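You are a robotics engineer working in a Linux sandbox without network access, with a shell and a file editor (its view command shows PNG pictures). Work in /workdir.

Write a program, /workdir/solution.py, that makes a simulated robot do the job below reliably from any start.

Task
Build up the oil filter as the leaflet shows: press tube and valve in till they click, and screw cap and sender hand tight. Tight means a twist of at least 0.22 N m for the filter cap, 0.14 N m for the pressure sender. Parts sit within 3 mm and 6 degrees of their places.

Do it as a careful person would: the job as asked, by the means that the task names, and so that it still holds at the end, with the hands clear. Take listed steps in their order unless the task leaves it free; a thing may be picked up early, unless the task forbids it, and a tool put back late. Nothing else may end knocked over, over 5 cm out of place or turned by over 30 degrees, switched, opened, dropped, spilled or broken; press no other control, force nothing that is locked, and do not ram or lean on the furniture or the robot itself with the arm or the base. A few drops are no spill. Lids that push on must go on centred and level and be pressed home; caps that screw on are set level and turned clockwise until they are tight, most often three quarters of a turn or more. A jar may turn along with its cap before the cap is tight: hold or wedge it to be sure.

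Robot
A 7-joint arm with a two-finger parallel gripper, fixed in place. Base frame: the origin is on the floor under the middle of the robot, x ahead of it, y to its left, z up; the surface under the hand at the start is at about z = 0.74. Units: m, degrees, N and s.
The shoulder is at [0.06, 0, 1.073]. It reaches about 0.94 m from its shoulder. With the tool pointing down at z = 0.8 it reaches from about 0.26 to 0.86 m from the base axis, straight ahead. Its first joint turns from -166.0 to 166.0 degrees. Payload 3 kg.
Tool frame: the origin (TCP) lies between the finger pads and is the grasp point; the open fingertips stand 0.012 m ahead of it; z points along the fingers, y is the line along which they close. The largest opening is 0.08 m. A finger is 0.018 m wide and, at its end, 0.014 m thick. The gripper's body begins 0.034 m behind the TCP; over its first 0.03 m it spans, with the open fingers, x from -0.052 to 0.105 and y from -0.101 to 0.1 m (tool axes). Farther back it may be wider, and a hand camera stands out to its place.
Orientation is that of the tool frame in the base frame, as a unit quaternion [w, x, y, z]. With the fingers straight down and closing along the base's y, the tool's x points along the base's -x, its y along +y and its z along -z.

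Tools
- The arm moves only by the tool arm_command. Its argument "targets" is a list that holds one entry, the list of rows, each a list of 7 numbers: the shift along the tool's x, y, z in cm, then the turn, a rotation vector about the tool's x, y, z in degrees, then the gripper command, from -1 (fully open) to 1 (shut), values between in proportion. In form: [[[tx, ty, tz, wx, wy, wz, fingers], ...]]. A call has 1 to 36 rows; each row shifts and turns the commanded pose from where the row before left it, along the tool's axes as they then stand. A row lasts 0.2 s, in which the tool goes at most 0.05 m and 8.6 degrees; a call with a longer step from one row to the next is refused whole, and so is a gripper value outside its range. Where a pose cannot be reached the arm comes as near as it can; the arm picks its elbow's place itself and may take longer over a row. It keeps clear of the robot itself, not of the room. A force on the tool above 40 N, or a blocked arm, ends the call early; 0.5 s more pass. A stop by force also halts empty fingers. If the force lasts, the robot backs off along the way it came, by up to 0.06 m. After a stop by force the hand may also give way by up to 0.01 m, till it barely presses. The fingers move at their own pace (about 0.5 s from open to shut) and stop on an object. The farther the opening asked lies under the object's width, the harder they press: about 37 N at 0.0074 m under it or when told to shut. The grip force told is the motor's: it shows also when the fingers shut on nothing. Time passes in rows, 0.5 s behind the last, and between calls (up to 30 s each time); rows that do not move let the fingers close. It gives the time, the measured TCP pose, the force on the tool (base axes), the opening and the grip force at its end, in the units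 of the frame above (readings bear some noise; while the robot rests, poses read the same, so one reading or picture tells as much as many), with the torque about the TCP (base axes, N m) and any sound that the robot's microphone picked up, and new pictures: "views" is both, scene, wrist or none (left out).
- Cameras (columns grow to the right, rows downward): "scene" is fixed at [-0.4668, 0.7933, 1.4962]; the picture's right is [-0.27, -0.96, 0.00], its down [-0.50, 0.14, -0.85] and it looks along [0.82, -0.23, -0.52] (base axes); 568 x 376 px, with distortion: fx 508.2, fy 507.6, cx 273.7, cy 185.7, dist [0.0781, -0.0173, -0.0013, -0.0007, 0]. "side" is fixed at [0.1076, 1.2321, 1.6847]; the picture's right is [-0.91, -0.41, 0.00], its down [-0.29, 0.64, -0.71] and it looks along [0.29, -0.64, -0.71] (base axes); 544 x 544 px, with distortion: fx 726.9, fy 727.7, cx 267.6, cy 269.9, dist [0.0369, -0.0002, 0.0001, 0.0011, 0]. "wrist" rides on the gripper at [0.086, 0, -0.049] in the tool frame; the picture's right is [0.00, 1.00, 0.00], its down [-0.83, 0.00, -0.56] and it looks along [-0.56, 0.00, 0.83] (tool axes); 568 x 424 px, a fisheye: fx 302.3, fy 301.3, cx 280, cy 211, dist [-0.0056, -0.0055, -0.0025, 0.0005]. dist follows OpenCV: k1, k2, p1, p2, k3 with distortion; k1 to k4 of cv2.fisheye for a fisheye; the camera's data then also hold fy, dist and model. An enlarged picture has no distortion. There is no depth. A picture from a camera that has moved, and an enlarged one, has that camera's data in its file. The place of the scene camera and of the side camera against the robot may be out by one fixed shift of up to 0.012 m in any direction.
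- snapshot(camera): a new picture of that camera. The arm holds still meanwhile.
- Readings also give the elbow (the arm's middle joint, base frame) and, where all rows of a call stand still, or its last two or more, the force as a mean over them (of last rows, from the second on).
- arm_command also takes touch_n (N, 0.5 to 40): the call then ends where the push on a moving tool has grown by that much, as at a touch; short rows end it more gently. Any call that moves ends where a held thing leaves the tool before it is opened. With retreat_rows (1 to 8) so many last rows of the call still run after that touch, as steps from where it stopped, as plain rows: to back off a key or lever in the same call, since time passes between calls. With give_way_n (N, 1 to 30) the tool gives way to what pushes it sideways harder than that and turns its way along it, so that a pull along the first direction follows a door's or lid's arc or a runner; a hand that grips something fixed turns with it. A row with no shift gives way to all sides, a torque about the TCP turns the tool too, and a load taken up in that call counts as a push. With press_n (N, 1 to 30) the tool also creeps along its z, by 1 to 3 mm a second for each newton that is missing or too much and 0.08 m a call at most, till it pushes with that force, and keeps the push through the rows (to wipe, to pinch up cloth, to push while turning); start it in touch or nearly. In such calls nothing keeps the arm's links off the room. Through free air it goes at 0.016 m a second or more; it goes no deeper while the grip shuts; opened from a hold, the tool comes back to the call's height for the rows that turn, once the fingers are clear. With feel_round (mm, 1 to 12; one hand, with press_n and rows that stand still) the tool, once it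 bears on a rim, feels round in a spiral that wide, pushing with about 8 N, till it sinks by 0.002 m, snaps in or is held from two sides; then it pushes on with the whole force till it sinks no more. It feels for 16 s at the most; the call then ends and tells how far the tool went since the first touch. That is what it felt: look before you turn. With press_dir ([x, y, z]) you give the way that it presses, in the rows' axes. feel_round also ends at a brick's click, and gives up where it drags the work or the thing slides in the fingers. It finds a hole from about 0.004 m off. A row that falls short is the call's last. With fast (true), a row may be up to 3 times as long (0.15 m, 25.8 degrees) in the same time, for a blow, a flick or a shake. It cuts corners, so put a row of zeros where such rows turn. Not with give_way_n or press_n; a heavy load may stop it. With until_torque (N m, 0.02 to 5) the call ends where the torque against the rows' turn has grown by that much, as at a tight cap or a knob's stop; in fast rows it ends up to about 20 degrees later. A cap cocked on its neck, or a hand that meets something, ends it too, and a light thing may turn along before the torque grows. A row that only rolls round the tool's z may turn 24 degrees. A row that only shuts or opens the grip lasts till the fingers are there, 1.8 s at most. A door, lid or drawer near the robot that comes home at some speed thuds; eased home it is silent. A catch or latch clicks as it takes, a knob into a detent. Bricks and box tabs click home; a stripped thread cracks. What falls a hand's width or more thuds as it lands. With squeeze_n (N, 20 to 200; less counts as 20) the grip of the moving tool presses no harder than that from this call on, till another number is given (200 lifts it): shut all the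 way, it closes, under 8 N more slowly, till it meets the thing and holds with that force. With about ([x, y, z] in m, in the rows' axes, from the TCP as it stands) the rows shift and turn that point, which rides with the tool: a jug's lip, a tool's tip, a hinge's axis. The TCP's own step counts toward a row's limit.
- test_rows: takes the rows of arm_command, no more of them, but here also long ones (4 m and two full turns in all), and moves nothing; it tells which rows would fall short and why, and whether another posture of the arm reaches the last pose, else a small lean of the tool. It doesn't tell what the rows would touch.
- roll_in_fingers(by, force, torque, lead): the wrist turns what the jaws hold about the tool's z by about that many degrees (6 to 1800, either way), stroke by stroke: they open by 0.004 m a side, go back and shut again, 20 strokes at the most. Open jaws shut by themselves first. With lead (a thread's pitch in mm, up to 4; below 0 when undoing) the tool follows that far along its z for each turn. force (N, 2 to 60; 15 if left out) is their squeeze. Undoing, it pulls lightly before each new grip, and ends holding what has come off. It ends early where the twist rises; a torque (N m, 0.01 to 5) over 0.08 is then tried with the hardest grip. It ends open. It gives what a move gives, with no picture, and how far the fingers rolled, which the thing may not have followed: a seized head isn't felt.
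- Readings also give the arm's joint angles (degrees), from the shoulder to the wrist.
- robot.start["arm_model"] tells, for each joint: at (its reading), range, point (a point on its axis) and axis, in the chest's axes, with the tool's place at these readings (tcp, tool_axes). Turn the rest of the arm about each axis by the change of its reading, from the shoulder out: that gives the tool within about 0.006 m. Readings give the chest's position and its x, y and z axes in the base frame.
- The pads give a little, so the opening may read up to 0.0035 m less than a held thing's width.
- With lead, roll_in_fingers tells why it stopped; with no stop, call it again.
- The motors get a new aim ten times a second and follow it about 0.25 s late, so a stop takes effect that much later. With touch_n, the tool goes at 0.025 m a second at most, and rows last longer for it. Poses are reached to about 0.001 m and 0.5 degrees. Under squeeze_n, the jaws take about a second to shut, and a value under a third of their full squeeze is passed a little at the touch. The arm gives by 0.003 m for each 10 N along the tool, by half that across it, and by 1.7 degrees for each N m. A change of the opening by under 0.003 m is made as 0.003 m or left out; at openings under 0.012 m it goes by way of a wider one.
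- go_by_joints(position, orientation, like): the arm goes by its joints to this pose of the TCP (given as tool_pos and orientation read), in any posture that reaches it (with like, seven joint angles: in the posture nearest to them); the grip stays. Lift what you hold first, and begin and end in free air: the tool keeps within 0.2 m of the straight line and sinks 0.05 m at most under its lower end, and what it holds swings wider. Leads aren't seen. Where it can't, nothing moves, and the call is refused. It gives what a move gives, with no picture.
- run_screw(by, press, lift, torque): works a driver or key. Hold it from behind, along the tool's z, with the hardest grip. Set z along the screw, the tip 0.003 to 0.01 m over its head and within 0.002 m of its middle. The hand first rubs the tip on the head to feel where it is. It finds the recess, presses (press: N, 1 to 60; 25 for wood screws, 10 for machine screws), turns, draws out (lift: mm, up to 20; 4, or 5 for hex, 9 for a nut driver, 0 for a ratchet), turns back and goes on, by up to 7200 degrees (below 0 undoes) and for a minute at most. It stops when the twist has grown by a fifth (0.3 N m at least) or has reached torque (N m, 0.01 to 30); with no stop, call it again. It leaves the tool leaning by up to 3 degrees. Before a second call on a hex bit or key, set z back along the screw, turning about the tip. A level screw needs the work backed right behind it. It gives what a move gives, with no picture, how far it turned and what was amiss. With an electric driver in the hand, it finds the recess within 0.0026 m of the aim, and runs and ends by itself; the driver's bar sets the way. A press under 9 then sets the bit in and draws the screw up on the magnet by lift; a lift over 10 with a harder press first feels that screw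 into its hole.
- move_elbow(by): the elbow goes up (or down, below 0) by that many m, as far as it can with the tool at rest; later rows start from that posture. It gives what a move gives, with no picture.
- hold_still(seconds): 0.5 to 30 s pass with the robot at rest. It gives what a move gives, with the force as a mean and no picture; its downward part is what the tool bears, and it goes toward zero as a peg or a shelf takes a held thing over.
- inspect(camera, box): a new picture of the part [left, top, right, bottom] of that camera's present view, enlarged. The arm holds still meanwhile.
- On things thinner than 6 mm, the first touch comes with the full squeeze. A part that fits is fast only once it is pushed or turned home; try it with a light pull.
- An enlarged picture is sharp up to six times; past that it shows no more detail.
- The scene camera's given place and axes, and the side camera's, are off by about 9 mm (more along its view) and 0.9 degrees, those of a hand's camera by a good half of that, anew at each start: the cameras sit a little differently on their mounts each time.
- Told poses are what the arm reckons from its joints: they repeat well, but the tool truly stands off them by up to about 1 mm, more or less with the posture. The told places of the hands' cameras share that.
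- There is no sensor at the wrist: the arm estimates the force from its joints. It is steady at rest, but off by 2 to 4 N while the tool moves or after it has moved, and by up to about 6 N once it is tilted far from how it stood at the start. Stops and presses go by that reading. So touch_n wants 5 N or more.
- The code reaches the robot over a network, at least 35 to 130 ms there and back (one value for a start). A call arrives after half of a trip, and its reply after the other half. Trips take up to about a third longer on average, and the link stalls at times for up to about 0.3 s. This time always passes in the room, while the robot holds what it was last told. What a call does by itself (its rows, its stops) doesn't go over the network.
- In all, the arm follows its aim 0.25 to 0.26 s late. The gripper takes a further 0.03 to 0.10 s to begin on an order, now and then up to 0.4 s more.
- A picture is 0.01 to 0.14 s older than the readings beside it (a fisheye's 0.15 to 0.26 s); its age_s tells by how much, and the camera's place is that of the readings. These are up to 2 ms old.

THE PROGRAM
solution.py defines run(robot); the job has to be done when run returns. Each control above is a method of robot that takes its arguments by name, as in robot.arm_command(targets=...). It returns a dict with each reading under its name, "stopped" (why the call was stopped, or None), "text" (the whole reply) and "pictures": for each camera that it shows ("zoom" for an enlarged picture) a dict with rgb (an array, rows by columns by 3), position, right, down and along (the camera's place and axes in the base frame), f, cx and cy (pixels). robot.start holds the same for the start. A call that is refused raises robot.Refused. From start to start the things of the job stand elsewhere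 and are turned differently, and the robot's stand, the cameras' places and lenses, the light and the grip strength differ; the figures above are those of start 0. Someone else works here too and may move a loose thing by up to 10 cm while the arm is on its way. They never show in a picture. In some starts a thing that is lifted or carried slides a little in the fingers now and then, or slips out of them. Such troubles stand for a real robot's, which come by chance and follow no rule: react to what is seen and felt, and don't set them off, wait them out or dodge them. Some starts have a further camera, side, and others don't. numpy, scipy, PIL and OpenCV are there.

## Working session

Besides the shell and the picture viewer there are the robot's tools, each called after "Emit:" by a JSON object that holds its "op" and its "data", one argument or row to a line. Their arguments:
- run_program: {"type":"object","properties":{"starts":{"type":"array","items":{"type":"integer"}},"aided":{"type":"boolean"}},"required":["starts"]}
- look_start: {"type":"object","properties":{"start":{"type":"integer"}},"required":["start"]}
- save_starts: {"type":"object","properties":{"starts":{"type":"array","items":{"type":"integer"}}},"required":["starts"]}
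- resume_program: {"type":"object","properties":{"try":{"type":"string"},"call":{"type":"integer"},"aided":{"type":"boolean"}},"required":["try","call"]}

Start 0 reads:
t: 0.0
tool_pos: [0.1398, 0.4635, 1.1034]
orientation: [0.0, 0.0, 1.0, 0.0]
force: [0.0, 0.0, 0.0]
wrist_torque: [0.0, 0.0, 0.0]
width: 0.0799
grasp_force: 0.0
joint angles: [77.6, -14.6, 2.5, 129.9, 0.7, 64.7, 79.7]
elbow: [0.056, 0.001, 1.3999]
chest position: [-0.0002, 0.0001, 1.0729]
chest axes: [[1.0, 0.0, 0.0], [0.0, 1.0, 0.0], [0.0, 0.0, 1.0]]
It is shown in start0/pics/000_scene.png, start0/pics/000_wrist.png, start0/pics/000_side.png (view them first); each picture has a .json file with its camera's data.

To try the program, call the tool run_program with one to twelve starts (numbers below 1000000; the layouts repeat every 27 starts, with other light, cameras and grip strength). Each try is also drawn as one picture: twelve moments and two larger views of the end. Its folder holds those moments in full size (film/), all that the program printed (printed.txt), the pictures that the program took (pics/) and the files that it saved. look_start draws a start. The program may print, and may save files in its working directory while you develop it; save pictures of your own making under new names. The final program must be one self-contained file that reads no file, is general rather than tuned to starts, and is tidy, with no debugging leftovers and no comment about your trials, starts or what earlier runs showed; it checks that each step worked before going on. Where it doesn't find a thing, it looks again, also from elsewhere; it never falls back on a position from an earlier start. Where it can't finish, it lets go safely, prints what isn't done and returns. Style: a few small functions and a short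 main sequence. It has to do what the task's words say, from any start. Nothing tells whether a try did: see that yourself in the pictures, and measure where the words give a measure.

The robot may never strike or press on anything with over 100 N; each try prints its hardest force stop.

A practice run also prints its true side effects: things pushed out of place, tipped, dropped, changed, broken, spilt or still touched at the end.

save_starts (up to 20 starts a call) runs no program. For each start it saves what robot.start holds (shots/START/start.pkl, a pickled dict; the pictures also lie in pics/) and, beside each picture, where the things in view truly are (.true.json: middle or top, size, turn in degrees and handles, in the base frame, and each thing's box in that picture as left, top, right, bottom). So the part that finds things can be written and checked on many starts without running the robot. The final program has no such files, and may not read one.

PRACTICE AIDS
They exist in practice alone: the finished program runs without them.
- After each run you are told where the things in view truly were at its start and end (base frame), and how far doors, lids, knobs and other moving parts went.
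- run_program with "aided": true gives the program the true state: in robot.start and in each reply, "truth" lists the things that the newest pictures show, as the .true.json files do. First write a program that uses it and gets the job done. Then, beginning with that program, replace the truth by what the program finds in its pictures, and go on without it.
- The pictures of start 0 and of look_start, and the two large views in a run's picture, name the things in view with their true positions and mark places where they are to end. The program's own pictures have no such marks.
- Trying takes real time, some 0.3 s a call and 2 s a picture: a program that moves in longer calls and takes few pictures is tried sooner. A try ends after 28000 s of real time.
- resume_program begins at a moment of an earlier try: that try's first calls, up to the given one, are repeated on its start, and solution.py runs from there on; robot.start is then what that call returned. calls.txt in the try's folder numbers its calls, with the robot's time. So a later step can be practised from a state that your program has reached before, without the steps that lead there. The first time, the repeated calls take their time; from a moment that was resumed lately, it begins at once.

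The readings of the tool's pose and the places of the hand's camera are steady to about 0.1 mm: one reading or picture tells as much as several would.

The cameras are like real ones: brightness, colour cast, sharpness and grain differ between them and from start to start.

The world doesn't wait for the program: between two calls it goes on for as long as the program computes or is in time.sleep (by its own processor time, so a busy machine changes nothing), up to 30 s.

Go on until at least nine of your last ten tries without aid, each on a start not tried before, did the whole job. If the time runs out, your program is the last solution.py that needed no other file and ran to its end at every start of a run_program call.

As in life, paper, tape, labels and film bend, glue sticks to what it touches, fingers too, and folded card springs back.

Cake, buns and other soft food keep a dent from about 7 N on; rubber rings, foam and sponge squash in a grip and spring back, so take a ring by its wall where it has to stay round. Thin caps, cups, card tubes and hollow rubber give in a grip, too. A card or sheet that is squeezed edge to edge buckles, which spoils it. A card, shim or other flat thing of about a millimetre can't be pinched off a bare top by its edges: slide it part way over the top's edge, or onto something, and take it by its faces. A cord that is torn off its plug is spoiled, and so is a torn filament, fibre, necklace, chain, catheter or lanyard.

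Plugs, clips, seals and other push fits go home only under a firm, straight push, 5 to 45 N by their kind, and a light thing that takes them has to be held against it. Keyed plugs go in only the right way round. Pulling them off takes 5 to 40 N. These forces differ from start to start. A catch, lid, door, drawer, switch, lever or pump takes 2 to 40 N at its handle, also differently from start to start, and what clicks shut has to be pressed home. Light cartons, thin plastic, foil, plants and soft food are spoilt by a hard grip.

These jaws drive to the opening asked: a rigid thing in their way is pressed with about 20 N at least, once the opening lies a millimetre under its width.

```bash
cd /workdir; ls -laR . | head -50; cat start0/pics/*.json; nproc; free -g; python3 -c "import cv2, scipy, numpy; print(cv2.__version__, scipy.__version__, numpy.__version__)"; pip list 2>/dev/null
```

```text
.:
total 16
drwxr-xr-x  4 agent agent 4096 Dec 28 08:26 .
drwxr-xr-x 22 root  root  4096 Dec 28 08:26 ..
drwxr-xr-x  2 agent agent 4096 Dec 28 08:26 pics
drwxr-xr-x  3 agent agent 4096 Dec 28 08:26 start0

./pics:
total 8
drwxr-xr-x 2 agent agent 4096 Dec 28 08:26 .
drwxr-xr-x 4 agent agent 4096 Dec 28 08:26 ..

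./start0:
total 12
drwxr-xr-x 3 agent agent 4096 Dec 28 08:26 .
drwxr-xr-x 4 agent agent 4096 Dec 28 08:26 ..
drwxr-xr-x 2 agent agent 4096 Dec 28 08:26 pics

./start0/pics:
total 976
drwxr-xr-x 2 agent agent   4096 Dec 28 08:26 .
drwxr-xr-x 3 agent agent   4096 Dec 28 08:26 ..
-rw-r--r-- 1 agent agent    280 Jan  1  1970 000_scene.json
-rw-r--r-- 1 agent agent 317583 Jan  1  1970 000_scene.png
-rw-r--r-- 1 agent agent    276 Jan  1  1970 000_side.json
-rw-r--r-- 1 agent agent 355148 Jan  1  1970 000_side.png
-rw-r--r-- 1 agent agent    274 Jan  1  1970 000_wrist.json
-rw-r--r-- 1 agent agent 301323 Jan  1  1970 000_wrist.png
{"position": [-0.4668, 0.7933, 1.4962], "right": [-0.2709, -0.9626, 0.0], "down": [-0.5038, 0.1418, -0.8521], "along": [0.8203, -0.2308, -0.5233], "f": 508.2, "cx": 273.7, "cy": 185.7, "fy": 507.6, "dist": [0.0781, -0.0173, -0.0013, -0.0007, 0], "model": "radial", "age_s": 0.054}{"position": [0.1076, 1.2321, 1.6847], "right": [-0.9105, -0.4135, 0.0], "down": [-0.2924, 0.6439, -0.707], "along": [0.2924, -0.6438, -0.7072], "f": 726.9, "cx": 267.6, "cy": 269.9, "fy": 727.7, "dist": [0.0369, -0.0002, 0.0001, 0.0011, 0], "model": "radial", "age_s": 0.101}{"position": [0.0546, 0.4624, 1.1522], "right": [-0.001, 1.0, -0.0012], "down": [0.8282, 0.0014, 0.5604], "along": [0.5605, -0.0004, -0.8282], "f": 302.3, "cx": 280.0, "cy": 211.0, "fy": 301.3, "dist": [-0.0056, -0.0055, -0.0025, 0.0005], "model": "fisheye", "age_s": 0.179}2
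               total        used        free      shared  buff/cache   available
Mem:               3           0           3           0           0           3
Swap:              0           0           0
4.12.0 1.16.1 2.3.5
```

View /workdir/start0/pics/000_scene.png

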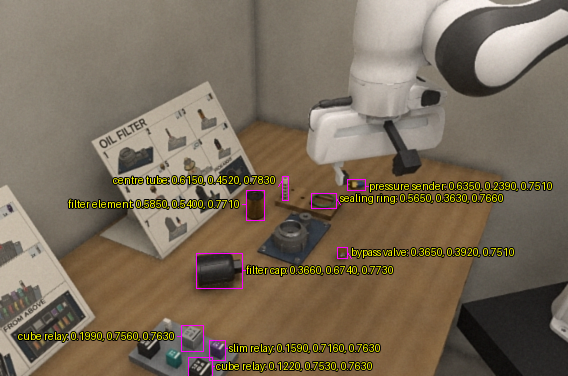

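View /workdir/start0/pics/000_wrist.png

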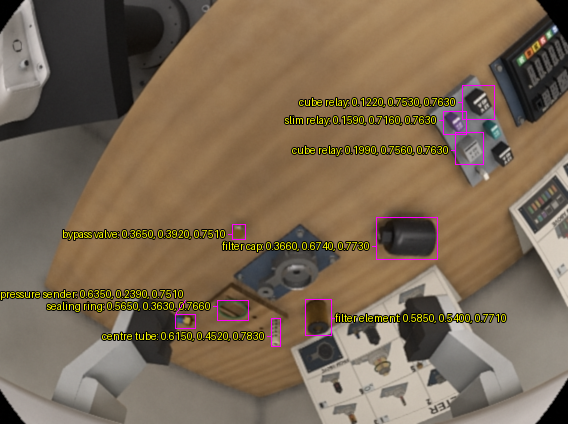

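View /workdir/start0/pics/000_side.png

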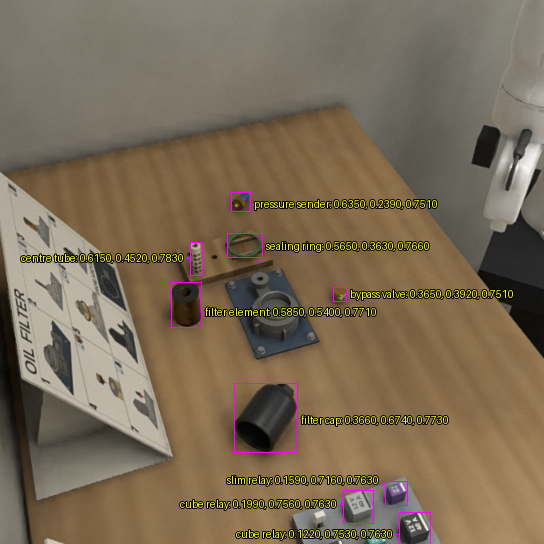

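Emit:
{"op": "save_starts", "data": {
  "starts": [0,1,2,3,4,5,6,7,8,9,10,11,12,13,14,15,16,17,18,19]
}}

```text
shots/0: start.pkl, pics/000_scene.true.json, pics/000_wrist.true.json, pics/000_side.true.json
shots/1: start.pkl, pics/000_scene.true.json, pics/000_wrist.true.json, pics/000_side.true.json
shots/2: start.pkl, pics/000_scene.true.json, pics/000_wrist.true.json, pics/000_side.true.json
shots/3: start.pkl, pics/000_scene.true.json, pics/000_wrist.true.json, pics/000_side.true.json
shots/4: start.pkl, pics/000_scene.true.json, pics/000_wrist.true.json, pics/000_side.true.json
shots/5: start.pkl, pics/000_scene.true.json, pics/000_wrist.true.json, pics/000_side.true.json
shots/6: start.pkl, pics/000_scene.true.json, pics/000_wrist.true.json, pics/000_side.true.json
shots/7: start.pkl, pics/000_scene.true.json, pics/000_wrist.true.json, pics/000_side.true.json
shots/8: start.pkl, pics/000_scene.true.json, pics/000_wrist.true.json, pics/000_side.true.json
shots/9: start.pkl, pics/000_scene.true.json, pics/000_wrist.true.json, pics/000_side.true.json
shots/10: start.pkl, pics/000_scene.true.json, pics/000_wrist.true.json, pics/000_side.true.json
shots/11: start.pkl, pics/000_scene.true.json, pics/000_wrist.true.json, pics/000_side.true.json
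shots/12: start.pkl, pics/000_scene.true.json, pics/000_wrist.true.json, pics/000_side.true.json
shots/13: start.pkl, pics/000_scene.true.json, pics/000_wrist.true.json, pics/000_side.true.json
shots/14: start.pkl, pics/000_scene.true.json, pics/000_wrist.true.json, pics/000_side.true.json
shots/15: start.pkl, pics/000_scene.true.json, pics/000_wrist.true.json, pics/000_side.true.json
shots/16: start.pkl, pics/000_scene.true.json, pics/000_wrist.true.json, pics/000_side.true.json
shots/17: start.pkl, pics/000_scene.true.json, pics/000_wrist.true.json, pics/000_side.true.json
shots/18: start.pkl, pics/000_scene.true.json, pics/000_wrist.true.json, pics/000_side.true.json
shots/19: start.pkl, pics/000_scene.true.json, pics/000_wrist.true.json, pics/000_side.true.json
```

Emit:
{"op": "save_starts", "data": {
  "starts": [20,21,22,23,24,25,26]
}}

```text
shots/20: start.pkl, pics/000_scene.true.json, pics/000_wrist.true.json, pics/000_side.true.json
shots/21: start.pkl, pics/000_scene.true.json, pics/000_wrist.true.json, pics/000_side.true.json
shots/22: start.pkl, pics/000_scene.true.json, pics/000_wrist.true.json, pics/000_side.true.json
shots/23: start.pkl, pics/000_scene.true.json, pics/000_wrist.true.json, pics/000_side.true.json
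shots/24: start.pkl, pics/000_scene.true.json, pics/000_wrist.true.json, pics/000_side.true.json
shots/25: start.pkl, pics/000_scene.true.json, pics/000_wrist.true.json, pics/000_side.true.json
shots/26: start.pkl, pics/000_scene.true.json, pics/000_wrist.true.json, pics/000_side.true.json
```

```bash
cd /workdir; ls shots/0 shots/0/pics; cat shots/0/pics/*.true.json; python3 -c "
import pickle
d=pickle.load(open('shots/0/start.pkl','rb'))
for k,v in d.items():
    if k=='pictures':
        for c,p in v.items(): print(c,{a:(b if a!='rgb' else b.shape) for a,b in p.items()})
    else: print(k,v)
"
```

```text
shots/0:
pics
start.pkl

shots/0/pics:
000_scene.json
000_scene.png
000_scene.true.json
000_side.json
000_side.png
000_side.true.json
000_wrist.json
000_wrist.png
000_wrist.true.json
{"time_s": 0.0, "things": [{"name": "filter element", "centre": [0.585, 0.54, 0.771], "size": [0.046, 0.046, 0.062], "yaw": 90.0, "tilt": 0, "foot_top_z": [0.74, 0.802], "box": [246, 190, 264, 220]}, {"name": "sealing ring", "centre": [0.565, 0.363, 0.766], "size": [0.064, 0.064, 0.004], "yaw": -43.0, "tilt": 0, "foot_top_z": [0.764, 0.768], "box": [311, 193, 336, 208]}, {"name": "centre tube", "centre": [0.615, 0.452, 0.783], "size": [0.018, 0.018, 0.074], "yaw": -43.0, "tilt": 0, "foot_top_z": [0.746, 0.82], "box": [282, 176, 288, 200]}, {"name": "bypass valve", "centre": [0.365, 0.392, 0.751], "size": [0.022, 0.022, 0.022], "yaw": -59.0, "tilt": 0, "foot_top_z": [0.74, 0.761], "box": [337, 247, 347, 258]}, {"name": "filter cap", "centre": [0.366, 0.674, 0.773], "size": [0.067, 0.067, 0.093], "yaw": -95.0, "tilt": 90, "foot_top_z": [0.74, 0.807], "box": [196, 253, 242, 288]}, {"name": "pressure sender", "centre": [0.635, 0.239, 0.751], "size": [0.028, 0.024, 0.049], "yaw": -2.0, "tilt":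 96, "foot_top_z": [0.737, 0.766], "box": [347, 179, 365, 190]}, {"name": "slim relay", "centre": [0.159, 0.716, 0.763], "size": [0.015, 0.023, 0.038], "yaw": -45.0, "tilt": 0, "foot_top_z": [0.744, 0.782], "box": [209, 340, 225, 360]}, {"name": "cube relay", "centre": [0.122, 0.753, 0.763], "size": [0.028, 0.028, 0.038], "yaw": -45.0, "tilt": 0, "foot_top_z": [0.744, 0.782], "box": [188, 357, 212, 380]}, {"name": "cube relay", "centre": [0.199, 0.756, 0.763], "size": [0.028, 0.028, 0.038], "yaw": -45.0, "tilt": 0, "foot_top_z": [0.744, 0.782], "box": [181, 325, 203, 351]}]}{"time_s": 0.0, "things": [{"name": "filter element", "centre": [0.585, 0.54, 0.771], "size": [0.046, 0.046, 0.062], "yaw": 90.0, "tilt": 0, "foot_top_z": [0.74, 0.802], "box": [171, 282, 201, 327]}, {"name": "sealing ring", "centre": [0.565, 0.363, 0.766], "size": [0.064, 0.064, 0.004], "yaw": -43.0, "tilt": 0, "foot_top_z": [0.764, 0.768], "box": [227, 233, 262, 257]}, {"name": "centre tube", "centre": [0.615, 0.452, 0.783], "size": [0.018, 0.018, 0.074], "yaw": -43.0, "tilt": 0, "foot_top_z": [0.746, 0.82], "box": [190, 242, 202, 275]}, {"name": "bypass valve", "centre": [0.365, 0.392, 0.751], "size": [0.022, 0.022, 0.022], "yaw": -59.0, "tilt": 0, "foot_top_z": [0.74, 0.761], "box": [333, 287, 346, 301]}, {"name": "filter cap", "centre": [0.366, 0.674, 0.773], "size": [0.067, 0.067, 0.093], "yaw": -95.0, "tilt": 90, "foot_top_z": [0.74, 0.807], "box": [234, 383, 297, 452]}, {"name": "pressure sender", "centre": [0.635, 0.239, 0.751], "size": [0.028, 0.024, 0.049], "yaw": -2.0, "tilt": 96, "foot_top_z": [0.737, 0.766], "box": [231, 192, 250, 211]}, {"name": "slim relay", "centre": [0.159, 0.716, 0.763], "size": [0.015, 0.023, 0.038], "yaw": -45.0, "tilt": 0, "foot_top_z": [0.744, 0.782], "box": [385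, 481, 407, 505]}, {"name": "cube relay", "centre": [0.122, 0.753, 0.763], "size": [0.028, 0.028, 0.038], "yaw": -45.0, "tilt": 0, "foot_top_z": [0.744, 0.782], "box": [399, 512, 430, 547]}, {"name": "cube relay", "centre": [0.199, 0.756, 0.763], "size": [0.028, 0.028, 0.038], "yaw": -45.0, "tilt": 0, "foot_top_z": [0.744, 0.782], "box": [343, 490, 373, 523]}]}{"time_s": 0.0, "things": [{"name": "filter element", "centre": [0.585, 0.54, 0.771], "size": [0.046, 0.046, 0.062], "yaw": 90.0, "tilt": 0, "foot_top_z": [0.74, 0.802], "box": [305, 299, 331, 335]}, {"name": "sealing ring", "centre": [0.565, 0.363, 0.766], "size": [0.064, 0.064, 0.004], "yaw": -43.0, "tilt": 0, "foot_top_z": [0.764, 0.768], "box": [217, 300, 248, 320]}, {"name": "centre tube", "centre": [0.615, 0.452, 0.783], "size": [0.018, 0.018, 0.074], "yaw": -43.0, "tilt": 0, "foot_top_z": [0.746, 0.82], "box": [271, 318, 280, 346]}, {"name": "bypass valve", "centre": [0.365, 0.392, 0.751], "size": [0.022, 0.022, 0.022], "yaw": -59.0, "tilt": 0, "foot_top_z": [0.74, 0.761], "box": [232, 224, 245, 239]}, {"name": "filter cap", "centre": [0.366, 0.674, 0.773], "size": [0.067, 0.067, 0.093], "yaw": -95.0, "tilt": 90, "foot_top_z": [0.74, 0.807], "box": [376, 217, 437, 259]}, {"name": "pressure sender", "centre": [0.635, 0.239, 0.751], "size": [0.028, 0.024, 0.049], "yaw": -2.0, "tilt": 96, "foot_top_z": [0.737, 0.766], "box": [175, 314, 195, 328]}, {"name": "slim relay", "centre": [0.159, 0.716, 0.763], "size": [0.015, 0.023, 0.038], "yaw": -45.0, "tilt": 0, "foot_top_z": [0.744, 0.782], "box": [443, 111, 466, 134]}, {"name": "cube relay", "centre": [0.122, 0.753, 0.763], "size": [0.028, 0.028, 0.038], "yaw": -45.0, "tilt": 0, "foot_top_z": [0.744, 0.782], "box": [462, 85, 494, 119]}, {"name": "cube relay", "centre":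 [0.199, 0.756, 0.763], "size": [0.028, 0.028, 0.038], "yaw": -45.0, "tilt": 0, "foot_top_z": [0.744, 0.782], "box": [455, 132, 483, 164]}]}stopped None
text t: 0.0
tool_pos: [0.1398, 0.4635, 1.1034]
orientation: [0.0, 0.0, 1.0, 0.0]
force: [0.0, 0.0, 0.0]
wrist_torque: [0.0, 0.0, 0.0]
width: 0.0799
grasp_force: 0.0
joint angles: [77.6, -14.6, 2.5, 129.9, 0.7, 64.7, 79.7]
elbow: [0.056, 0.001, 1.3999]
chest position: [-0.0002, 0.0001, 1.0729]
chest axes: [[1.0, 0.0, 0.0], [0.0, 1.0, 0.0], [0.0, 0.0, 1.0]]
t 0.0
tool_pos [0.1398, 0.4635, 1.1034]
orientation [0.0, 0.0, 1.0, 0.0]
force [0.0, 0.0, 0.0]
wrist_torque [0.0, 0.0, 0.0]
width 0.0799
grasp_force 0.0
joint angles [77.6, -14.6, 2.5, 129.9, 0.7, 64.7, 79.7]
elbow [0.056, 0.001, 1.3999]
chest position [-0.0002, 0.0001, 1.0729]
chest axes [[1.0, 0.0, 0.0], [0.0, 1.0, 0.0], [0.0, 0.0, 1.0]]
scene {'position': array([-0.4668,  0.7933,  1.4962]), 'right': array([-0.2709, -0.9626,  0.    ]), 'down': array([-0.5038,  0.1418, -0.8521]), 'along': array([ 0.8203, -0.2308, -0.5233]), 'f': 508.2, 'cx': 273.7, 'cy': 185.7, 'fy': 507.6, 'dist': array([ 0.0781, -0.0173, -0.0013, -0.0007,  0.    ]), 'model': 'radial', 'age_s': 0.054, 'rgb': (376, 568, 3)}
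wrist {'position': array([0.0546, 0.4624, 1.1522]), 'right': array([-0.001 ,  1.    , -0.0012]), 'down': array([0.8282, 0.0014, 0.5604]), 'along': array([ 5.605e-01, -4.000e-04, -8.282e-01]), 'f': 302.3, 'cx': 280.0, 'cy': 211.0, 'fy': 301.3, 'dist': array([-0.0056, -0.0055, -0.0025,  0.0005]), 'model': 'fisheye', 'age_s': 0.179, 'rgb': (424, 568, 3)}
side {'position': array([0.1076, 1.2321, 1.6847]), 'right': array([-0.9105, -0.4135,  0.    ]), 'down': array([-0.2924,  0.6439, -0.707 ]), 'along': array([ 0.2924, -0.6438, -0.7072]), 'f': 726.9, 'cx': 267.6, 'cy': 269.9, 'fy': 727.7, 'dist': array([ 0.0369, -0.0002,  0.0001,  0.0011,  0.    ]), 'model': 'radial', 'age_s': 0.101, 'rgb': (544, 544, 3)}
arm_model {'at': [77.58, -14.65, 2.47, 129.91, 0.71, 64.74, 79.66], 'range': [[-164.0, 164.0], [-99.0, 99.0], [-164.0, 164.0], [6.0, 174.0], [-164.0, 164.0], [-33.0, 179.0], [-209.0, 119.0]], 'point': [[0.06, 0.0, 0.0], [0.06, 0.0, 0.0], [0.0428, -0.078, 0.3057], [0.0565, 0.0006, 0.3266], [0.1241, 0.377, 0.2372], [0.1241, 0.377, 0.2372], [0.1398, 0.4636, 0.1302]], 'axis': [[0.0, 0.0, 1.0], [-0.9766, 0.215, 0.0], [-0.0544, -0.247, 0.9675], [-0.9847, 0.1742, -0.0109], [0.1621, 0.8896, -0.427], [-0.9838, 0.1794, 0.0004], [-0.0004, -0.0003, -1.0]], 'slides': [False, False, False, False, False, False, False], 'tcp': [0.1398, 0.4636, 0.0302], 'tool_axes': [[-1.0, -0.0001, 0.0004], [-0.0001, 1.0, -0.0003], [-0.0004, -0.0003, -1.0]]}
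```

```bash
cd /workdir; cat > summ.py <<'E'
import pickle, json, glob, numpy as np
for s in range(27):
    d=pickle.load(open(f'shots/{s}/start.pkl','rb'))
    th={}
    for f in glob.glob(f'shots/{s}/pics/*.true.json'):
        for t in json.load(open(f))['things']:
            th[t['name']]=t
    print(s, d['tool_pos'], d['orientation'], d['joint angles'], d['chest position'], {c:p['rgb'].shape[:2] for c,p in d['pictures'].items()})
    for n in ['filter element','sealing ring','centre tube','bypass valve','filter cap','pressure sender']:
        t=th.pop(n,None)
        if t: print('   ',n,t['centre'],t['size'],t['yaw'],t['tilt'],t['foot_top_z'])
        else: print('   ',n,'MISSING')
    print('    others',list(th))
E
python3 summ.py
```

```text
0 [0.1398, 0.4635, 1.1034] [0.0, 0.0, 1.0, 0.0] [77.6, -14.6, 2.5, 129.9, 0.7, 64.7, 79.7] [-0.0002, 0.0001, 1.0729] {'scene': (376, 568), 'wrist': (424, 568), 'side': (544, 544)}
    filter element [0.585, 0.54, 0.771] [0.046, 0.046, 0.062] 90.0 0 [0.74, 0.802]
    sealing ring [0.565, 0.363, 0.766] [0.064, 0.064, 0.004] -43.0 0 [0.764, 0.768]
    centre tube [0.615, 0.452, 0.783] [0.018, 0.018, 0.074] -43.0 0 [0.746, 0.82]
    bypass valve [0.365, 0.392, 0.751] [0.022, 0.022, 0.022] -59.0 0 [0.74, 0.761]
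    filter cap [0.366, 0.674, 0.773] [0.067, 0.067, 0.093] -95.0 90 [0.74, 0.807]
    pressure sender [0.635, 0.239, 0.751] [0.028, 0.024, 0.049] -2.0 96 [0.737, 0.766]
    others ['slim relay', 'cube relay']
1 [0.1077, 0.3656, 1.0364] [0.0, 0.0, 1.0, 0.0] [77.4, -29.7, 5.1, 153.4, 3.0, 56.2, 80.1] [0.0, -0.0001, 1.0732] {'scene': (376, 568), 'wrist': (424, 568), 'side': (544, 544)}
    filter element [0.357, 0.433, 0.771] [0.046, 0.046, 0.062] 43.0 0 [0.74, 0.802]
    sealing ring [0.597, 0.272, 0.766] [0.064, 0.064, 0.004] -67.0 0 [0.764, 0.768]
    centre tube [0.679, 0.333, 0.783] [0.018, 0.018, 0.074] -67.0 0 [0.746, 0.82]
    bypass valve [0.518, 0.553, 0.751] [0.022, 0.022, 0.022] -130.0 0 [0.74, 0.761]
    filter cap [0.597, 0.496, 0.773] [0.067, 0.067, 0.093] -173.0 90 [0.74, 0.807]
    pressure sender [0.783, 0.242, 0.751] [0.028, 0.024, 0.049] 40.0 96 [0.737, 0.766]
    others ['slim relay', 'cube relay']
2 [0.4305, 0.2235, 1.0211] [0.0, 0.0, 1.0, 0.0] [31.2, -16.1, 0.0, 144.1, 0.0, 52.0, 31.1] [-0.0, -0.0, 1.073] {'scene': (376, 568), 'wrist': (424, 568), 'side': (544, 544)}
    filter element [0.42, 0.742, 0.771] [0.046, 0.046, 0.062] 125.0 0 [0.74, 0.802]
    sealing ring [0.598, 0.41, 0.766] [0.064, 0.064, 0.004] -46.0 0 [0.764, 0.768]
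    centre tube [0.652, 0.496, 0.783] [0.018, 0.018, 0.074] -46.0 0 [0.746, 0.82]
    bypass valve [0.351, 0.555, 0.751] [0.022, 0.022, 0.022] 166.0 0 [0.74, 0.761]
    filter cap [0.589, 0.569, 0.773] [0.067, 0.067, 0.093] 85.0 90 [0.74, 0.807]
    pressure sender [0.581, 0.319, 0.751] [0.028, 0.024, 0.049] 62.0 96 [0.737, 0.766]
    others ['parts board']
3 [0.0288, 0.5355, 1.0786] [-0.001, 0.0, 1.0, 0.0] [89.7, -2.2, 3.5, 120.0, 0.2, 62.2, 93.2] [0.0001, -0.0, 1.0731] {'scene': (376, 568), 'wrist': (424, 568), 'side': (544, 544)}
    filter element [0.374, 0.585, 0.771] [0.046, 0.046, 0.062] -68.0 0 [0.74, 0.802]
    sealing ring [0.668, 0.335, 0.766] [0.064, 0.064, 0.004] -45.0 0 [0.764, 0.768]
    centre tube [0.721, 0.422, 0.783] [0.018, 0.018, 0.074] -45.0 0 [0.746, 0.82]
    bypass valve [0.784, 0.304, 0.751] [0.022, 0.022, 0.022] -174.0 0 [0.74, 0.761]
    filter cap [0.53, 0.615, 0.773] [0.067, 0.067, 0.093] -127.0 90 [0.74, 0.807]
    pressure sender [0.46, 0.366, 0.751] [0.028, 0.024, 0.049] -8.0 96 [0.737, 0.766]
    others ['slim relay', 'cube relay']
4 [0.3894, -0.1543, 1.006] [0.0, 0.0, 1.0, 0.0] [-14.2, -28.3, -11.2, 156.8, -6.8, 51.2, -19.8] [-0.0, 0.0002, 1.0732] {'scene': (376, 568), 'wrist': (424, 568), 'side': (544, 544)}
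    filter element [0.762, 0.066, 0.771] [0.046, 0.046, 0.062] 148.0 0 [0.74, 0.802]
    sealing ring [0.53, -0.281, 0.766] [0.064, 0.064, 0.004] -83.0 0 [0.764, 0.768]
    centre tube [0.625, -0.245, 0.783] [0.018, 0.018, 0.074] -83.0 0 [0.746, 0.82]
    bypass valve [0.697, 0.047, 0.751] [0.022, 0.022, 0.022] 6.0 0 [0.74, 0.761]
    filter cap [0.683, 0.171, 0.773] [0.067, 0.067, 0.093] -99.0 90 [0.74, 0.807]
    pressure sender [0.63, 0.084, 0.751] [0.028, 0.024, 0.049] -99.0 96 [0.737, 0.766]
    others ['parts board']
5 [0.0632, 0.4723, 1.0566] [0.0, 0.0, 1.0, 0.0] [62.6, -13.2, 26.0, 134.1, 6.8, 58.0, 84.3] [-0.0002, -0.0001, 1.0732] {'scene': (376, 568), 'wrist': (424, 568), 'side': (544, 544)}
    filter element [0.404, 0.445, 0.771] [0.046, 0.046, 0.062] -66.0 0 [0.74, 0.802]
    sealing ring [0.629, 0.26, 0.766] [0.064, 0.064, 0.004] -46.0 0 [0.764, 0.768]
    centre tube [0.683, 0.346, 0.783] [0.018, 0.018, 0.074] -46.0 0 [0.746, 0.82]
    bypass valve [0.626, 0.548, 0.751] [0.022, 0.022, 0.022] 170.0 0 [0.74, 0.761]
    filter cap [0.455, 0.579, 0.773] [0.067, 0.067, 0.093] -171.0 90 [0.74, 0.807]
    pressure sender [0.584, 0.526, 0.751] [0.028, 0.024, 0.049] -173.0 96 [0.731, 0.772]
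    others ['slim relay', 'cube relay']
6 [-0.0491, 0.4927, 1.0734] [0.0, -0.001, 1.0, 0.0] [59.4, -9.9, 41.5, 126.6, 7.4, 61.0, 96.8] [0.0, 0.0001, 1.073] {'scene': (376, 568), 'wrist': (424, 568), 'side': (544, 544)}
    filter element [0.28, 0.53, 0.771] [0.046, 0.046, 0.062] 56.0 0 [0.74, 0.802]
    sealing ring [0.569, 0.373, 0.766] [0.064, 0.064, 0.004] -41.0 0 [0.764, 0.768]
    centre tube [0.616, 0.463, 0.783] [0.018, 0.018, 0.074] -41.0 0 [0.746, 0.82]
    bypass valve [0.461, 0.581, 0.757] [0.022, 0.022, 0.022] 163.0 0 [0.746, 0.767]
    filter cap [0.383, 0.75, 0.773] [0.067, 0.067, 0.093] -109.0 90 [0.74, 0.807]
    pressure sender [0.429, 0.534, 0.757] [0.028, 0.024, 0.049] -145.0 96 [0.743, 0.772]
    others []
7 [0.4071, 0.238, 1.0463] [0.0, 0.0, 1.0, 0.001] [33.3, -20.3, 1.0, 144.1, 0.6, 56.2, 34.0] [0.0002, 0.0, 1.0729] {'scene': (376, 568), 'wrist': (424, 568), 'side': (544, 544)}
    filter element [0.403, 0.433, 0.771] [0.046, 0.046, 0.062] 127.0 0 [0.74, 0.802]
    sealing ring [0.681, 0.3, 0.766] [0.064, 0.064, 0.004] -52.0 0 [0.764, 0.768]
    centre tube [0.745, 0.38, 0.783] [0.018, 0.018, 0.074] -52.0 0 [0.746, 0.82]
    bypass valve [0.501, 0.322, 0.751] [0.022, 0.022, 0.022] 5.0 0 [0.74, 0.761]
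    filter cap [0.587, 0.597, 0.773] [0.067, 0.067, 0.093] -117.0 90 [0.74, 0.807]
    pressure sender [0.669, 0.555, 0.751] [0.028, 0.024, 0.049] -74.0 96 [0.737, 0.766]
    others ['parts board']
8 [0.0538, 0.5039, 1.0383] [0.0, 0.0, 1.0, 0.0] [68.3, -5.7, 22.1, 129.8, 2.6, 55.5, 88.8] [-0.0001, 0.0001, 1.073] {'scene': (376, 568), 'wrist': (424, 568), 'side': (544, 544)}
    filter element [0.346, 0.788, 0.771] [0.046, 0.046, 0.062] 114.0 0 [0.74, 0.802]
    sealing ring [0.576, 0.373, 0.766] [0.064, 0.064, 0.004] -60.0 0 [0.764, 0.768]
    centre tube [0.65, 0.443, 0.783] [0.018, 0.018, 0.074] -60.0 0 [0.746, 0.82]
    bypass valve [0.48, 0.503, 0.757] [0.022, 0.022, 0.022] -168.0 0 [0.746, 0.767]
    filter cap [0.333, 0.658, 0.773] [0.067, 0.067, 0.093] -75.0 90 [0.74, 0.807]
    pressure sender [0.496, 0.619, 0.751] [0.028, 0.024, 0.049] 27.0 96 [0.737, 0.766]
    others ['slim relay', 'cube relay', 'relay carrier', 'fuse puller']
9 [0.3938, 0.2578, 1.0324] [0.0, 0.0, 1.0, 0.0] [37.6, -19.1, 0.0, 145.1, 0.0, 53.9, 37.6] [-0.0, -0.0001, 1.0731] {'scene': (376, 568), 'wrist': (424, 568), 'side': (544, 544)}
    filter element [0.385, 0.614, 0.771] [0.046, 0.046, 0.062] -112.0 0 [0.74, 0.802]
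    sealing ring [0.601, 0.274, 0.766] [0.064, 0.064, 0.004] -40.0 0 [0.764, 0.768]
    centre tube [0.646, 0.365, 0.783] [0.018, 0.018, 0.074] -40.0 0 [0.746, 0.82]
    bypass valve [0.489, 0.588, 0.751] [0.022, 0.022, 0.022] 74.0 0 [0.74, 0.761]
    filter cap [0.628, 0.493, 0.773] [0.067, 0.067, 0.093] -53.0 90 [0.74, 0.807]
    pressure sender [0.438, 0.27, 0.751] [0.028, 0.024, 0.049] 25.0 96 [0.737, 0.766]
    others ['parts board']
10 [0.3092, 0.4635, 1.1042] [0.0, -0.001, 1.0, 0.0] [61.3, -5.0, 0.4, 119.5, 0.0, 65.6, 61.6] [-0.0, 0.0, 1.0733] {'scene': (376, 568), 'wrist': (424, 568), 'side': (544, 544)}
    filter element [0.353, 0.745, 0.771] [0.046, 0.046, 0.062] 125.0 0 [0.74, 0.802]
    sealing ring [0.687, 0.33, 0.766] [0.064, 0.064, 0.004] -13.0 0 [0.764, 0.768]
    centre tube [0.686, 0.432, 0.783] [0.018, 0.018, 0.074] -13.0 0 [0.746, 0.82]
    bypass valve [0.485, 0.424, 0.751] [0.022, 0.022, 0.022] -41.0 0 [0.74, 0.761]
    filter cap [0.457, 0.713, 0.773] [0.067, 0.067, 0.093] 80.0 90 [0.74, 0.807]
    pressure sender [0.618, 0.47, 0.751] [0.028, 0.024, 0.049] -59.0 96 [0.737, 0.766]
    others []
11 [0.3432, 0.4422, 1.0373] [0.0, 0.0, 1.0, 0.0] [56.4, -1.7, 0.9, 125.8, 0.0, 56.0, 57.3] [-0.0, -0.0, 1.073] {'scene': (376, 568), 'wrist': (424, 568), 'side': (544, 544)}
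    filter element [0.487, 0.343, 0.771] [0.046, 0.046, 0.062] -24.0 0 [0.74, 0.802]
    sealing ring [0.668, 0.335, 0.766] [0.064, 0.064, 0.004] -45.0 0 [0.764, 0.768]
    centre tube [0.721, 0.422, 0.783] [0.018, 0.018, 0.074] -45.0 0 [0.746, 0.82]
    bypass valve [0.573, 0.331, 0.751] [0.022, 0.022, 0.022] 4.0 0 [0.74, 0.761]
    filter cap [0.446, 0.615, 0.773] [0.067, 0.067, 0.093] 43.0 90 [0.74, 0.807]
    pressure sender [0.794, 0.311, 0.751] [0.028, 0.024, 0.049] -166.0 96 [0.737, 0.766]
    others ['slim relay', 'cube relay', 'fuse puller']
12 [0.0666, 0.4222, 1.0352] [0.0, 0.0, 1.0, 0.0] [65.4, -20.8, 23.1, 144.6, 9.8, 55.1, 81.4] [0.0, -0.0, 1.073] {'scene': (376, 568), 'wrist': (424, 568), 'side': (544, 544)}
    filter element [0.495, 0.756, 0.771] [0.046, 0.046, 0.062] 130.0 0 [0.74, 0.802]
    sealing ring [0.526, 0.235, 0.766] [0.064, 0.064, 0.004] -23.0 0 [0.764, 0.768]
    centre tube [0.542, 0.335, 0.783] [0.018, 0.018, 0.074] -23.0 0 [0.746, 0.82]
    bypass valve [0.574, 0.502, 0.751] [0.022, 0.022, 0.022] 169.0 0 [0.74, 0.761]
    filter cap [0.306, 0.645, 0.773] [0.067, 0.067, 0.093] -2.0 90 [0.74, 0.807]
    pressure sender [0.379, 0.448, 0.752] [0.028, 0.024, 0.049] -78.0 91 [0.74, 0.764]
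    others ['slim relay', 'cube relay']
13 [0.3802, -0.1839, 1.0679] [0.0, -0.001, 1.0, -0.001] [-28.4, -31.7, -1.3, 150.1, -0.9, 61.5, -29.2] [-0.0001, 0.0, 1.073] {'scene': (376, 568), 'wrist': (424, 568), 'side': (544, 544)}
    filter element [0.718, 0.02, 0.771] [0.046, 0.046, 0.062] -179.0 0 [0.74, 0.802]
    sealing ring [0.57, -0.288, 0.766] [0.064, 0.064, 0.004] -64.0 0 [0.764, 0.768]
    centre tube [0.649, -0.223, 0.783] [0.018, 0.018, 0.074] -64.0 0 [0.746, 0.82]
    bypass valve [0.733, -0.294, 0.751] [0.022, 0.022, 0.022] -80.0 0 [0.74, 0.761]
    filter cap [0.673, 0.187, 0.773] [0.067, 0.067, 0.093] -144.0 90 [0.74, 0.807]
    pressure sender [0.505, 0.1, 0.751] [0.028, 0.024, 0.049] 86.0 96 [0.737, 0.766]
    others ['parts board']
14 [0.4277, 0.2713, 1.0015] [0.0, 0.001, 1.0, 0.0] [36.3, -10.2, 0.1, 141.3, 0.1, 48.9, 36.4] [-0.0001, 0.0001, 1.073] {'scene': (376, 568), 'wrist': (424, 568), 'side': (544, 544)}
    filter element [0.491, 0.661, 0.771] [0.046, 0.046, 0.062] -105.0 0 [0.74, 0.802]
    sealing ring [0.542, 0.402, 0.766] [0.064, 0.064, 0.004] -48.0 0 [0.764, 0.768]
    centre tube [0.599, 0.486, 0.783] [0.018, 0.018, 0.074] -48.0 0 [0.746, 0.82]
    bypass valve [0.613, 0.581, 0.751] [0.022, 0.022, 0.022] 102.0 0 [0.74, 0.761]
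    filter cap [0.272, 0.755, 0.773] [0.067, 0.067, 0.093] -134.0 90 [0.74, 0.807]
    pressure sender [0.647, 0.536, 0.751] [0.028, 0.024, 0.049] -17.0 96 [0.737, 0.766]
    others ['parts board']
15 [0.1147, 0.3558, 1.1021] [0.0, 0.0, 1.0, 0.0] [78.3, -35.2, 2.5, 147.5, 1.6, 67.7, 79.8] [0.0002, -0.0001, 1.0731] {'scene': (376, 568), 'wrist': (424, 568), 'side': (544, 544)}
    filter element [0.32, 0.6, 0.771] [0.046, 0.046, 0.062] 168.0 0 [0.74, 0.802]
    sealing ring [0.638, 0.364, 0.766] [0.064, 0.064, 0.004] -23.0 0 [0.764, 0.768]
    centre tube [0.654, 0.464, 0.783] [0.018, 0.018, 0.074] -23.0 0 [0.746, 0.82]
    bypass valve [0.731, 0.52, 0.751] [0.022, 0.022, 0.022] 138.0 0 [0.74, 0.761]
    filter cap [0.599, 0.603, 0.773] [0.067, 0.067, 0.093] 86.0 90 [0.74, 0.807]
    pressure sender [0.468, 0.381, 0.751] [0.028, 0.024, 0.049] -119.0 96 [0.737, 0.766]
    others []
16 [0.4352, 0.0998, 1.0823] [0.001, 0.0, 1.0, 0.0] [13.4, -28.8, 1.4, 145.7, 0.7, 63.0, 14.2] [-0.0001, 0.0002, 1.0729] {'scene': (376, 568), 'wrist': (424, 568), 'side': (544, 544)}
    filter element [0.238, 0.489, 0.771] [0.046, 0.046, 0.062] -149.0 0 [0.74, 0.802]
    sealing ring [0.626, 0.255, 0.766] [0.064, 0.064, 0.004] -60.0 0 [0.764, 0.768]
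    centre tube [0.7, 0.325, 0.783] [0.018, 0.018, 0.074] -60.0 0 [0.746, 0.82]
    bypass valve [0.563, 0.503, 0.751] [0.022, 0.022, 0.022] -105.0 0 [0.74, 0.761]
    filter cap [0.391, 0.287, 0.773] [0.067, 0.067, 0.093] -38.0 90 [0.74, 0.807]
    pressure sender [0.805, 0.249, 0.751] [0.028, 0.024, 0.049] 107.0 96 [0.737, 0.766]
    others ['parts board']
17 [0.4134, 0.2734, 1.0902] [0.0, 0.0, 1.0, 0.0] [36.9, -18.2, 0.8, 135.4, 0.3, 62.9, 37.6] [-0.0001, 0.0, 1.0732] {'scene': (376, 568), 'wrist': (424, 568), 'side': (544, 544)}
    filter element [0.48, 0.699, 0.771] [0.046, 0.046, 0.062] -109.0 0 [0.74, 0.802]
    sealing ring [0.668, 0.315, 0.766] [0.064, 0.064, 0.004] -50.0 0 [0.764, 0.768]
    centre tube [0.727, 0.398, 0.783] [0.018, 0.018, 0.074] -50.0 0 [0.746, 0.82]
    bypass valve [0.649, 0.524, 0.751] [0.022, 0.022, 0.022] -116.0 0 [0.74, 0.761]
    filter cap [0.516, 0.573, 0.773] [0.067, 0.067, 0.093] 56.0 90 [0.74, 0.807]
    pressure sender [0.76, 0.178, 0.751] [0.028, 0.024, 0.049] -156.0 96 [0.737, 0.766]
    others ['parts board']
18 [0.512, 0.0112, 1.0965] [-0.001, -0.001, 1.0, -0.001] [0.4, -17.5, 1.0, 133.7, 0.3, 63.9, 1.1] [-0.0, 0.0001, 1.073] {'scene': (376, 568), 'wrist': (424, 568), 'side': (544, 544)}
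    filter element [0.599, 0.609, 0.771] [0.046, 0.046, 0.062] -91.0 0 [0.74, 0.802]
    sealing ring [0.568, 0.338, 0.766] [0.064, 0.064, 0.004] -40.0 0 [0.764, 0.768]
    centre tube [0.614, 0.429, 0.783] [0.018, 0.018, 0.074] -40.0 0 [0.746, 0.82]
    bypass valve [0.462, 0.677, 0.751] [0.022, 0.022, 0.022] 56.0 0 [0.74, 0.761]
    filter cap [0.331, 0.421, 0.773] [0.067, 0.067, 0.093] -65.0 90 [0.74, 0.807]
    pressure sender [0.516, 0.438, 0.751] [0.028, 0.024, 0.049] 169.0 96 [0.737, 0.766]
    others []
19 [0.4207, 0.246, 1.0728] [0.0, -0.001, 1.0, 0.0] [33.8, -19.1, 0.4, 138.9, 0.1, 60.3, 34.1] [-0.0001, -0.0001, 1.073] {'scene': (376, 568), 'wrist': (424, 568), 'side': (544, 544)}
    filter element [0.4, 0.754, 0.771] [0.046, 0.046, 0.062] 20.0 0 [0.74, 0.802]
    sealing ring [0.552, 0.44, 0.766] [0.064, 0.064, 0.004] -76.0 0 [0.764, 0.768]
    centre tube [0.642, 0.487, 0.783] [0.018, 0.018, 0.074] -76.0 0 [0.746, 0.82]
    bypass valve [0.508, 0.597, 0.751] [0.022, 0.022, 0.022] -47.0 90 [0.738, 0.764]
    filter cap [0.35, 0.513, 0.773] [0.067, 0.067, 0.093] -76.0 90 [0.74, 0.807]
    pressure sender [0.478, 0.667, 0.751] [0.028, 0.024, 0.049] -71.0 96 [0.737, 0.766]
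    others ['parts board']
20 [0.4474, -0.0644, 1.0008] [0.0, 0.0, 1.0, 0.0] [-8.2, -21.6, -1.2, 152.5, -0.6, 49.1, -8.9] [-0.0001, -0.0001, 1.073] {'scene': (376, 568), 'wrist': (424, 568), 'side': (544, 544)}
    filter element [0.707, 0.194, 0.771] [0.046, 0.046, 0.062] -72.0 0 [0.74, 0.802]
    sealing ring [0.537, -0.176, 0.766] [0.064, 0.064, 0.004] -119.0 0 [0.764, 0.768]
    centre tube [0.635, -0.203, 0.783] [0.018, 0.018, 0.074] -119.0 0 [0.746, 0.82]
    bypass valve [0.679, 0.085, 0.751] [0.022, 0.022, 0.022] -107.0 0 [0.74, 0.761]
    filter cap [0.581, 0.158, 0.773] [0.067, 0.067, 0.093] -35.0 90 [0.74, 0.807]
    pressure sender [0.454, -0.028, 0.751] [0.028, 0.024, 0.049] 52.0 96 [0.737, 0.766]
    others ['parts board']
21 [-0.0061, 0.4835, 1.0476] [-0.001, -0.001, 1.0, -0.001] [30.9, -19.9, 63.4, 131.3, 20.7, 59.7, 82.0] [0.0, 0.0001, 1.0731] {'scene': (376, 568), 'wrist': (424, 568), 'side': (544, 544)}
    filter element [0.599, 0.6, 0.771] [0.046, 0.046, 0.062] 67.0 0 [0.74, 0.802]
    sealing ring [0.639, 0.401, 0.766] [0.064, 0.064, 0.004] -38.0 0 [0.764, 0.768]
    centre tube [0.681, 0.494, 0.783] [0.018, 0.018, 0.074] -38.0 0 [0.746, 0.82]
    bypass valve [0.69, 0.313, 0.751] [0.022, 0.022, 0.022] 76.0 0 [0.74, 0.761]
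    filter cap [0.363, 0.718, 0.773] [0.067, 0.067, 0.093] 159.0 90 [0.74, 0.807]
    pressure sender [0.386, 0.452, 0.751] [0.028, 0.024, 0.049] -51.0 96 [0.737, 0.766]
    others ['slim relay', 'cube relay']
22 [0.2483, 0.3607, 0.998] [0.0, 0.0, 1.0, 0.0] [61.1, -18.6, 1.3, 150.3, 0.6, 48.3, 62.0] [-0.0002, 0.0002, 1.0731] {'scene': (376, 568), 'wrist': (424, 568), 'side': (544, 544)}
    filter element [0.418, 0.725, 0.771] [0.046, 0.046, 0.062] -139.0 0 [0.74, 0.802]
    sealing ring [0.576, 0.301, 0.766] [0.064, 0.064, 0.004] -26.0 0 [0.764, 0.768]
    centre tube [0.597, 0.401, 0.783] [0.018, 0.018, 0.074] -26.0 0 [0.746, 0.82]
    bypass valve [0.481, 0.528, 0.757] [0.022, 0.022, 0.022] -175.0 0 [0.746, 0.768]
    filter cap [0.227, 0.396, 0.773] [0.067, 0.067, 0.093] -85.0 90 [0.74, 0.807]
    pressure sender [0.64, 0.481, 0.751] [0.028, 0.024, 0.049] 43.0 96 [0.737, 0.766]
    others ['parts board']
23 [0.4949, -0.0468, 1.0822] [-0.001, 0.0, 1.0, 0.0] [-4.8, -19.5, -1.3, 137.7, -0.5, 61.8, -5.7] [0.0001, 0.0001, 1.0728] {'scene': (376, 568), 'wrist': (424, 568), 'side': (544, 544)}
    filter element [0.739, -0.104, 0.771] [0.046, 0.046, 0.062] -125.0 0 [0.74, 0.802]
    sealing ring [0.507, -0.257, 0.766] [0.064, 0.064, 0.004] -107.0 0 [0.764, 0.768]
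    centre tube [0.609, -0.263, 0.783] [0.018, 0.018, 0.074] -107.0 0 [0.746, 0.82]
    bypass valve [0.756, 0.071, 0.751] [0.022, 0.022, 0.022] 111.0 0 [0.74, 0.761]
    filter cap [0.468, -0.029, 0.773] [0.067, 0.067, 0.093] 58.0 90 [0.74, 0.807]
    pressure sender [0.515, 0.058, 0.751] [0.028, 0.024, 0.049] -14.0 96 [0.731, 0.772]
    others ['parts board']
24 [0.4388, 0.2064, 1.0794] [0.001, -0.001, 1.0, -0.001] [27.0, -20.5, 1.5, 139.1, 0.5, 61.4, 28.1] [-0.0001, -0.0001, 1.073] {'scene': (376, 568), 'wrist': (424, 568), 'side': (544, 544)}
    filter element [0.289, 0.466, 0.771] [0.046, 0.046, 0.062] 89.0 0 [0.74, 0.802]
    sealing ring [0.596, 0.275, 0.766] [0.064, 0.064, 0.004] -25.0 0 [0.764, 0.768]
    centre tube [0.616, 0.374, 0.783] [0.018, 0.018, 0.074] -25.0 0 [0.746, 0.82]
    bypass valve [0.332, 0.535, 0.751] [0.022, 0.022, 0.022] 123.0 0 [0.74, 0.761]
    filter cap [0.489, 0.621, 0.773] [0.067, 0.067, 0.093] -13.0 90 [0.74, 0.807]
    pressure sender [0.733, 0.393, 0.751] [0.028, 0.024, 0.049] -40.0 96 [0.737, 0.766]
    others ['parts board']
25 [0.0617, 0.5399, 1.0532] [0.001, 0.0, 1.0, 0.0] [87.7, -0.3, 2.2, 121.7, -0.1, 58.6, 89.8] [0.0, 0.0, 1.0731] {'scene': (376, 568), 'wrist': (424, 568), 'side': (544, 544)}
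    filter element [0.3, 0.541, 0.771] [0.046, 0.046, 0.062] -177.0 0 [0.74, 0.802]
    sealing ring [0.495, 0.38, 0.766] [0.064, 0.064, 0.004] -30.0 0 [0.764, 0.768]
    centre tube [0.523, 0.478, 0.783] [0.018, 0.018, 0.074] -30.0 0 [0.746, 0.82]
    bypass valve [0.553, 0.664, 0.751] [0.022, 0.022, 0.022] -39.0 0 [0.74, 0.761]
    filter cap [0.461, 0.693, 0.773] [0.067, 0.067, 0.093] -114.0 90 [0.74, 0.807]
    pressure sender [0.467, 0.587, 0.757] [0.028, 0.024, 0.049] 178.0 96 [0.743, 0.772]
    others ['slim relay', 'cube relay']
26 [0.4655, 0.1064, 1.0051] [0.0, 0.0, 1.0, 0.0] [14.1, -17.1, 0.6, 147.7, 0.2, 49.4, 14.5] [-0.0001, -0.0, 1.073] {'scene': (376, 568), 'wrist': (424, 568), 'side': (544, 544)}
    filter element [0.577, 0.492, 0.771] [0.046, 0.046, 0.062] 96.0 0 [0.74, 0.802]
    sealing ring [0.546, 0.285, 0.766] [0.064, 0.064, 0.004] -33.0 0 [0.764, 0.768]
    centre tube [0.579, 0.382, 0.783] [0.018, 0.018, 0.074] -33.0 0 [0.746, 0.82]
    bypass valve [0.535, 0.552, 0.751] [0.022, 0.022, 0.022] 124.0 0 [0.74, 0.761]
    filter cap [0.373, 0.611, 0.773] [0.067, 0.067, 0.093] 12.0 90 [0.74, 0.807]
    pressure sender [0.69, 0.393, 0.751] [0.028, 0.024, 0.049] 174.0 96 [0.737, 0.766]
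    others ['parts board']
```

```bash
cd /workdir; cat > mont.py <<'E'
import sys, cv2, numpy as np
def montage(files, cols, out, scale=1.0, labels=None):
    ims=[cv2.imread(f) if isinstance(f,str) else f for f in files]
    h=max(i.shape[0] for i in ims); w=max(i.shape[1] for i in ims)
    rows=(len(ims)+cols-1)//cols
    M=np.zeros((rows*h,cols*w,3),np.uint8)
    for k,i in enumerate(ims):
        i=i.copy()
        if labels: cv2.putText(i,str(labels[k]),(5,20),0,0.7,(0,255,255),2)
        M[(k//cols)*h:(k//cols)*h+i.shape[0],(k%cols)*w:(k%cols)*w+i.shape[1]]=i
    if scale!=1: M=cv2.resize(M,None,fx=scale,fy=scale,interpolation=cv2.INTER_AREA if scale<1 else cv2.INTER_CUBIC)
    cv2.imwrite(out,M)
if __name__=='__main__':
    out=sys.argv[1]; cols=int(sys.argv[2]); sc=float(sys.argv[3]); fs=sys.argv[4:]
    montage(fs,cols,out,sc,[f.split('/')[-1][:-4] for f in fs])
E
mkdir -p v; python3 -c "
from mont import *
montage([f'shots/{s}/pics/000_scene.png' for s in range(1,13)],3,'v/a.png',1,list(range(1,13)))
montage([f'shots/{s}/pics/000_side.png' for s in range(1,13)],4,'v/b.png',0.9,list(range(1,13)))
"
```

```text
(no output)
```

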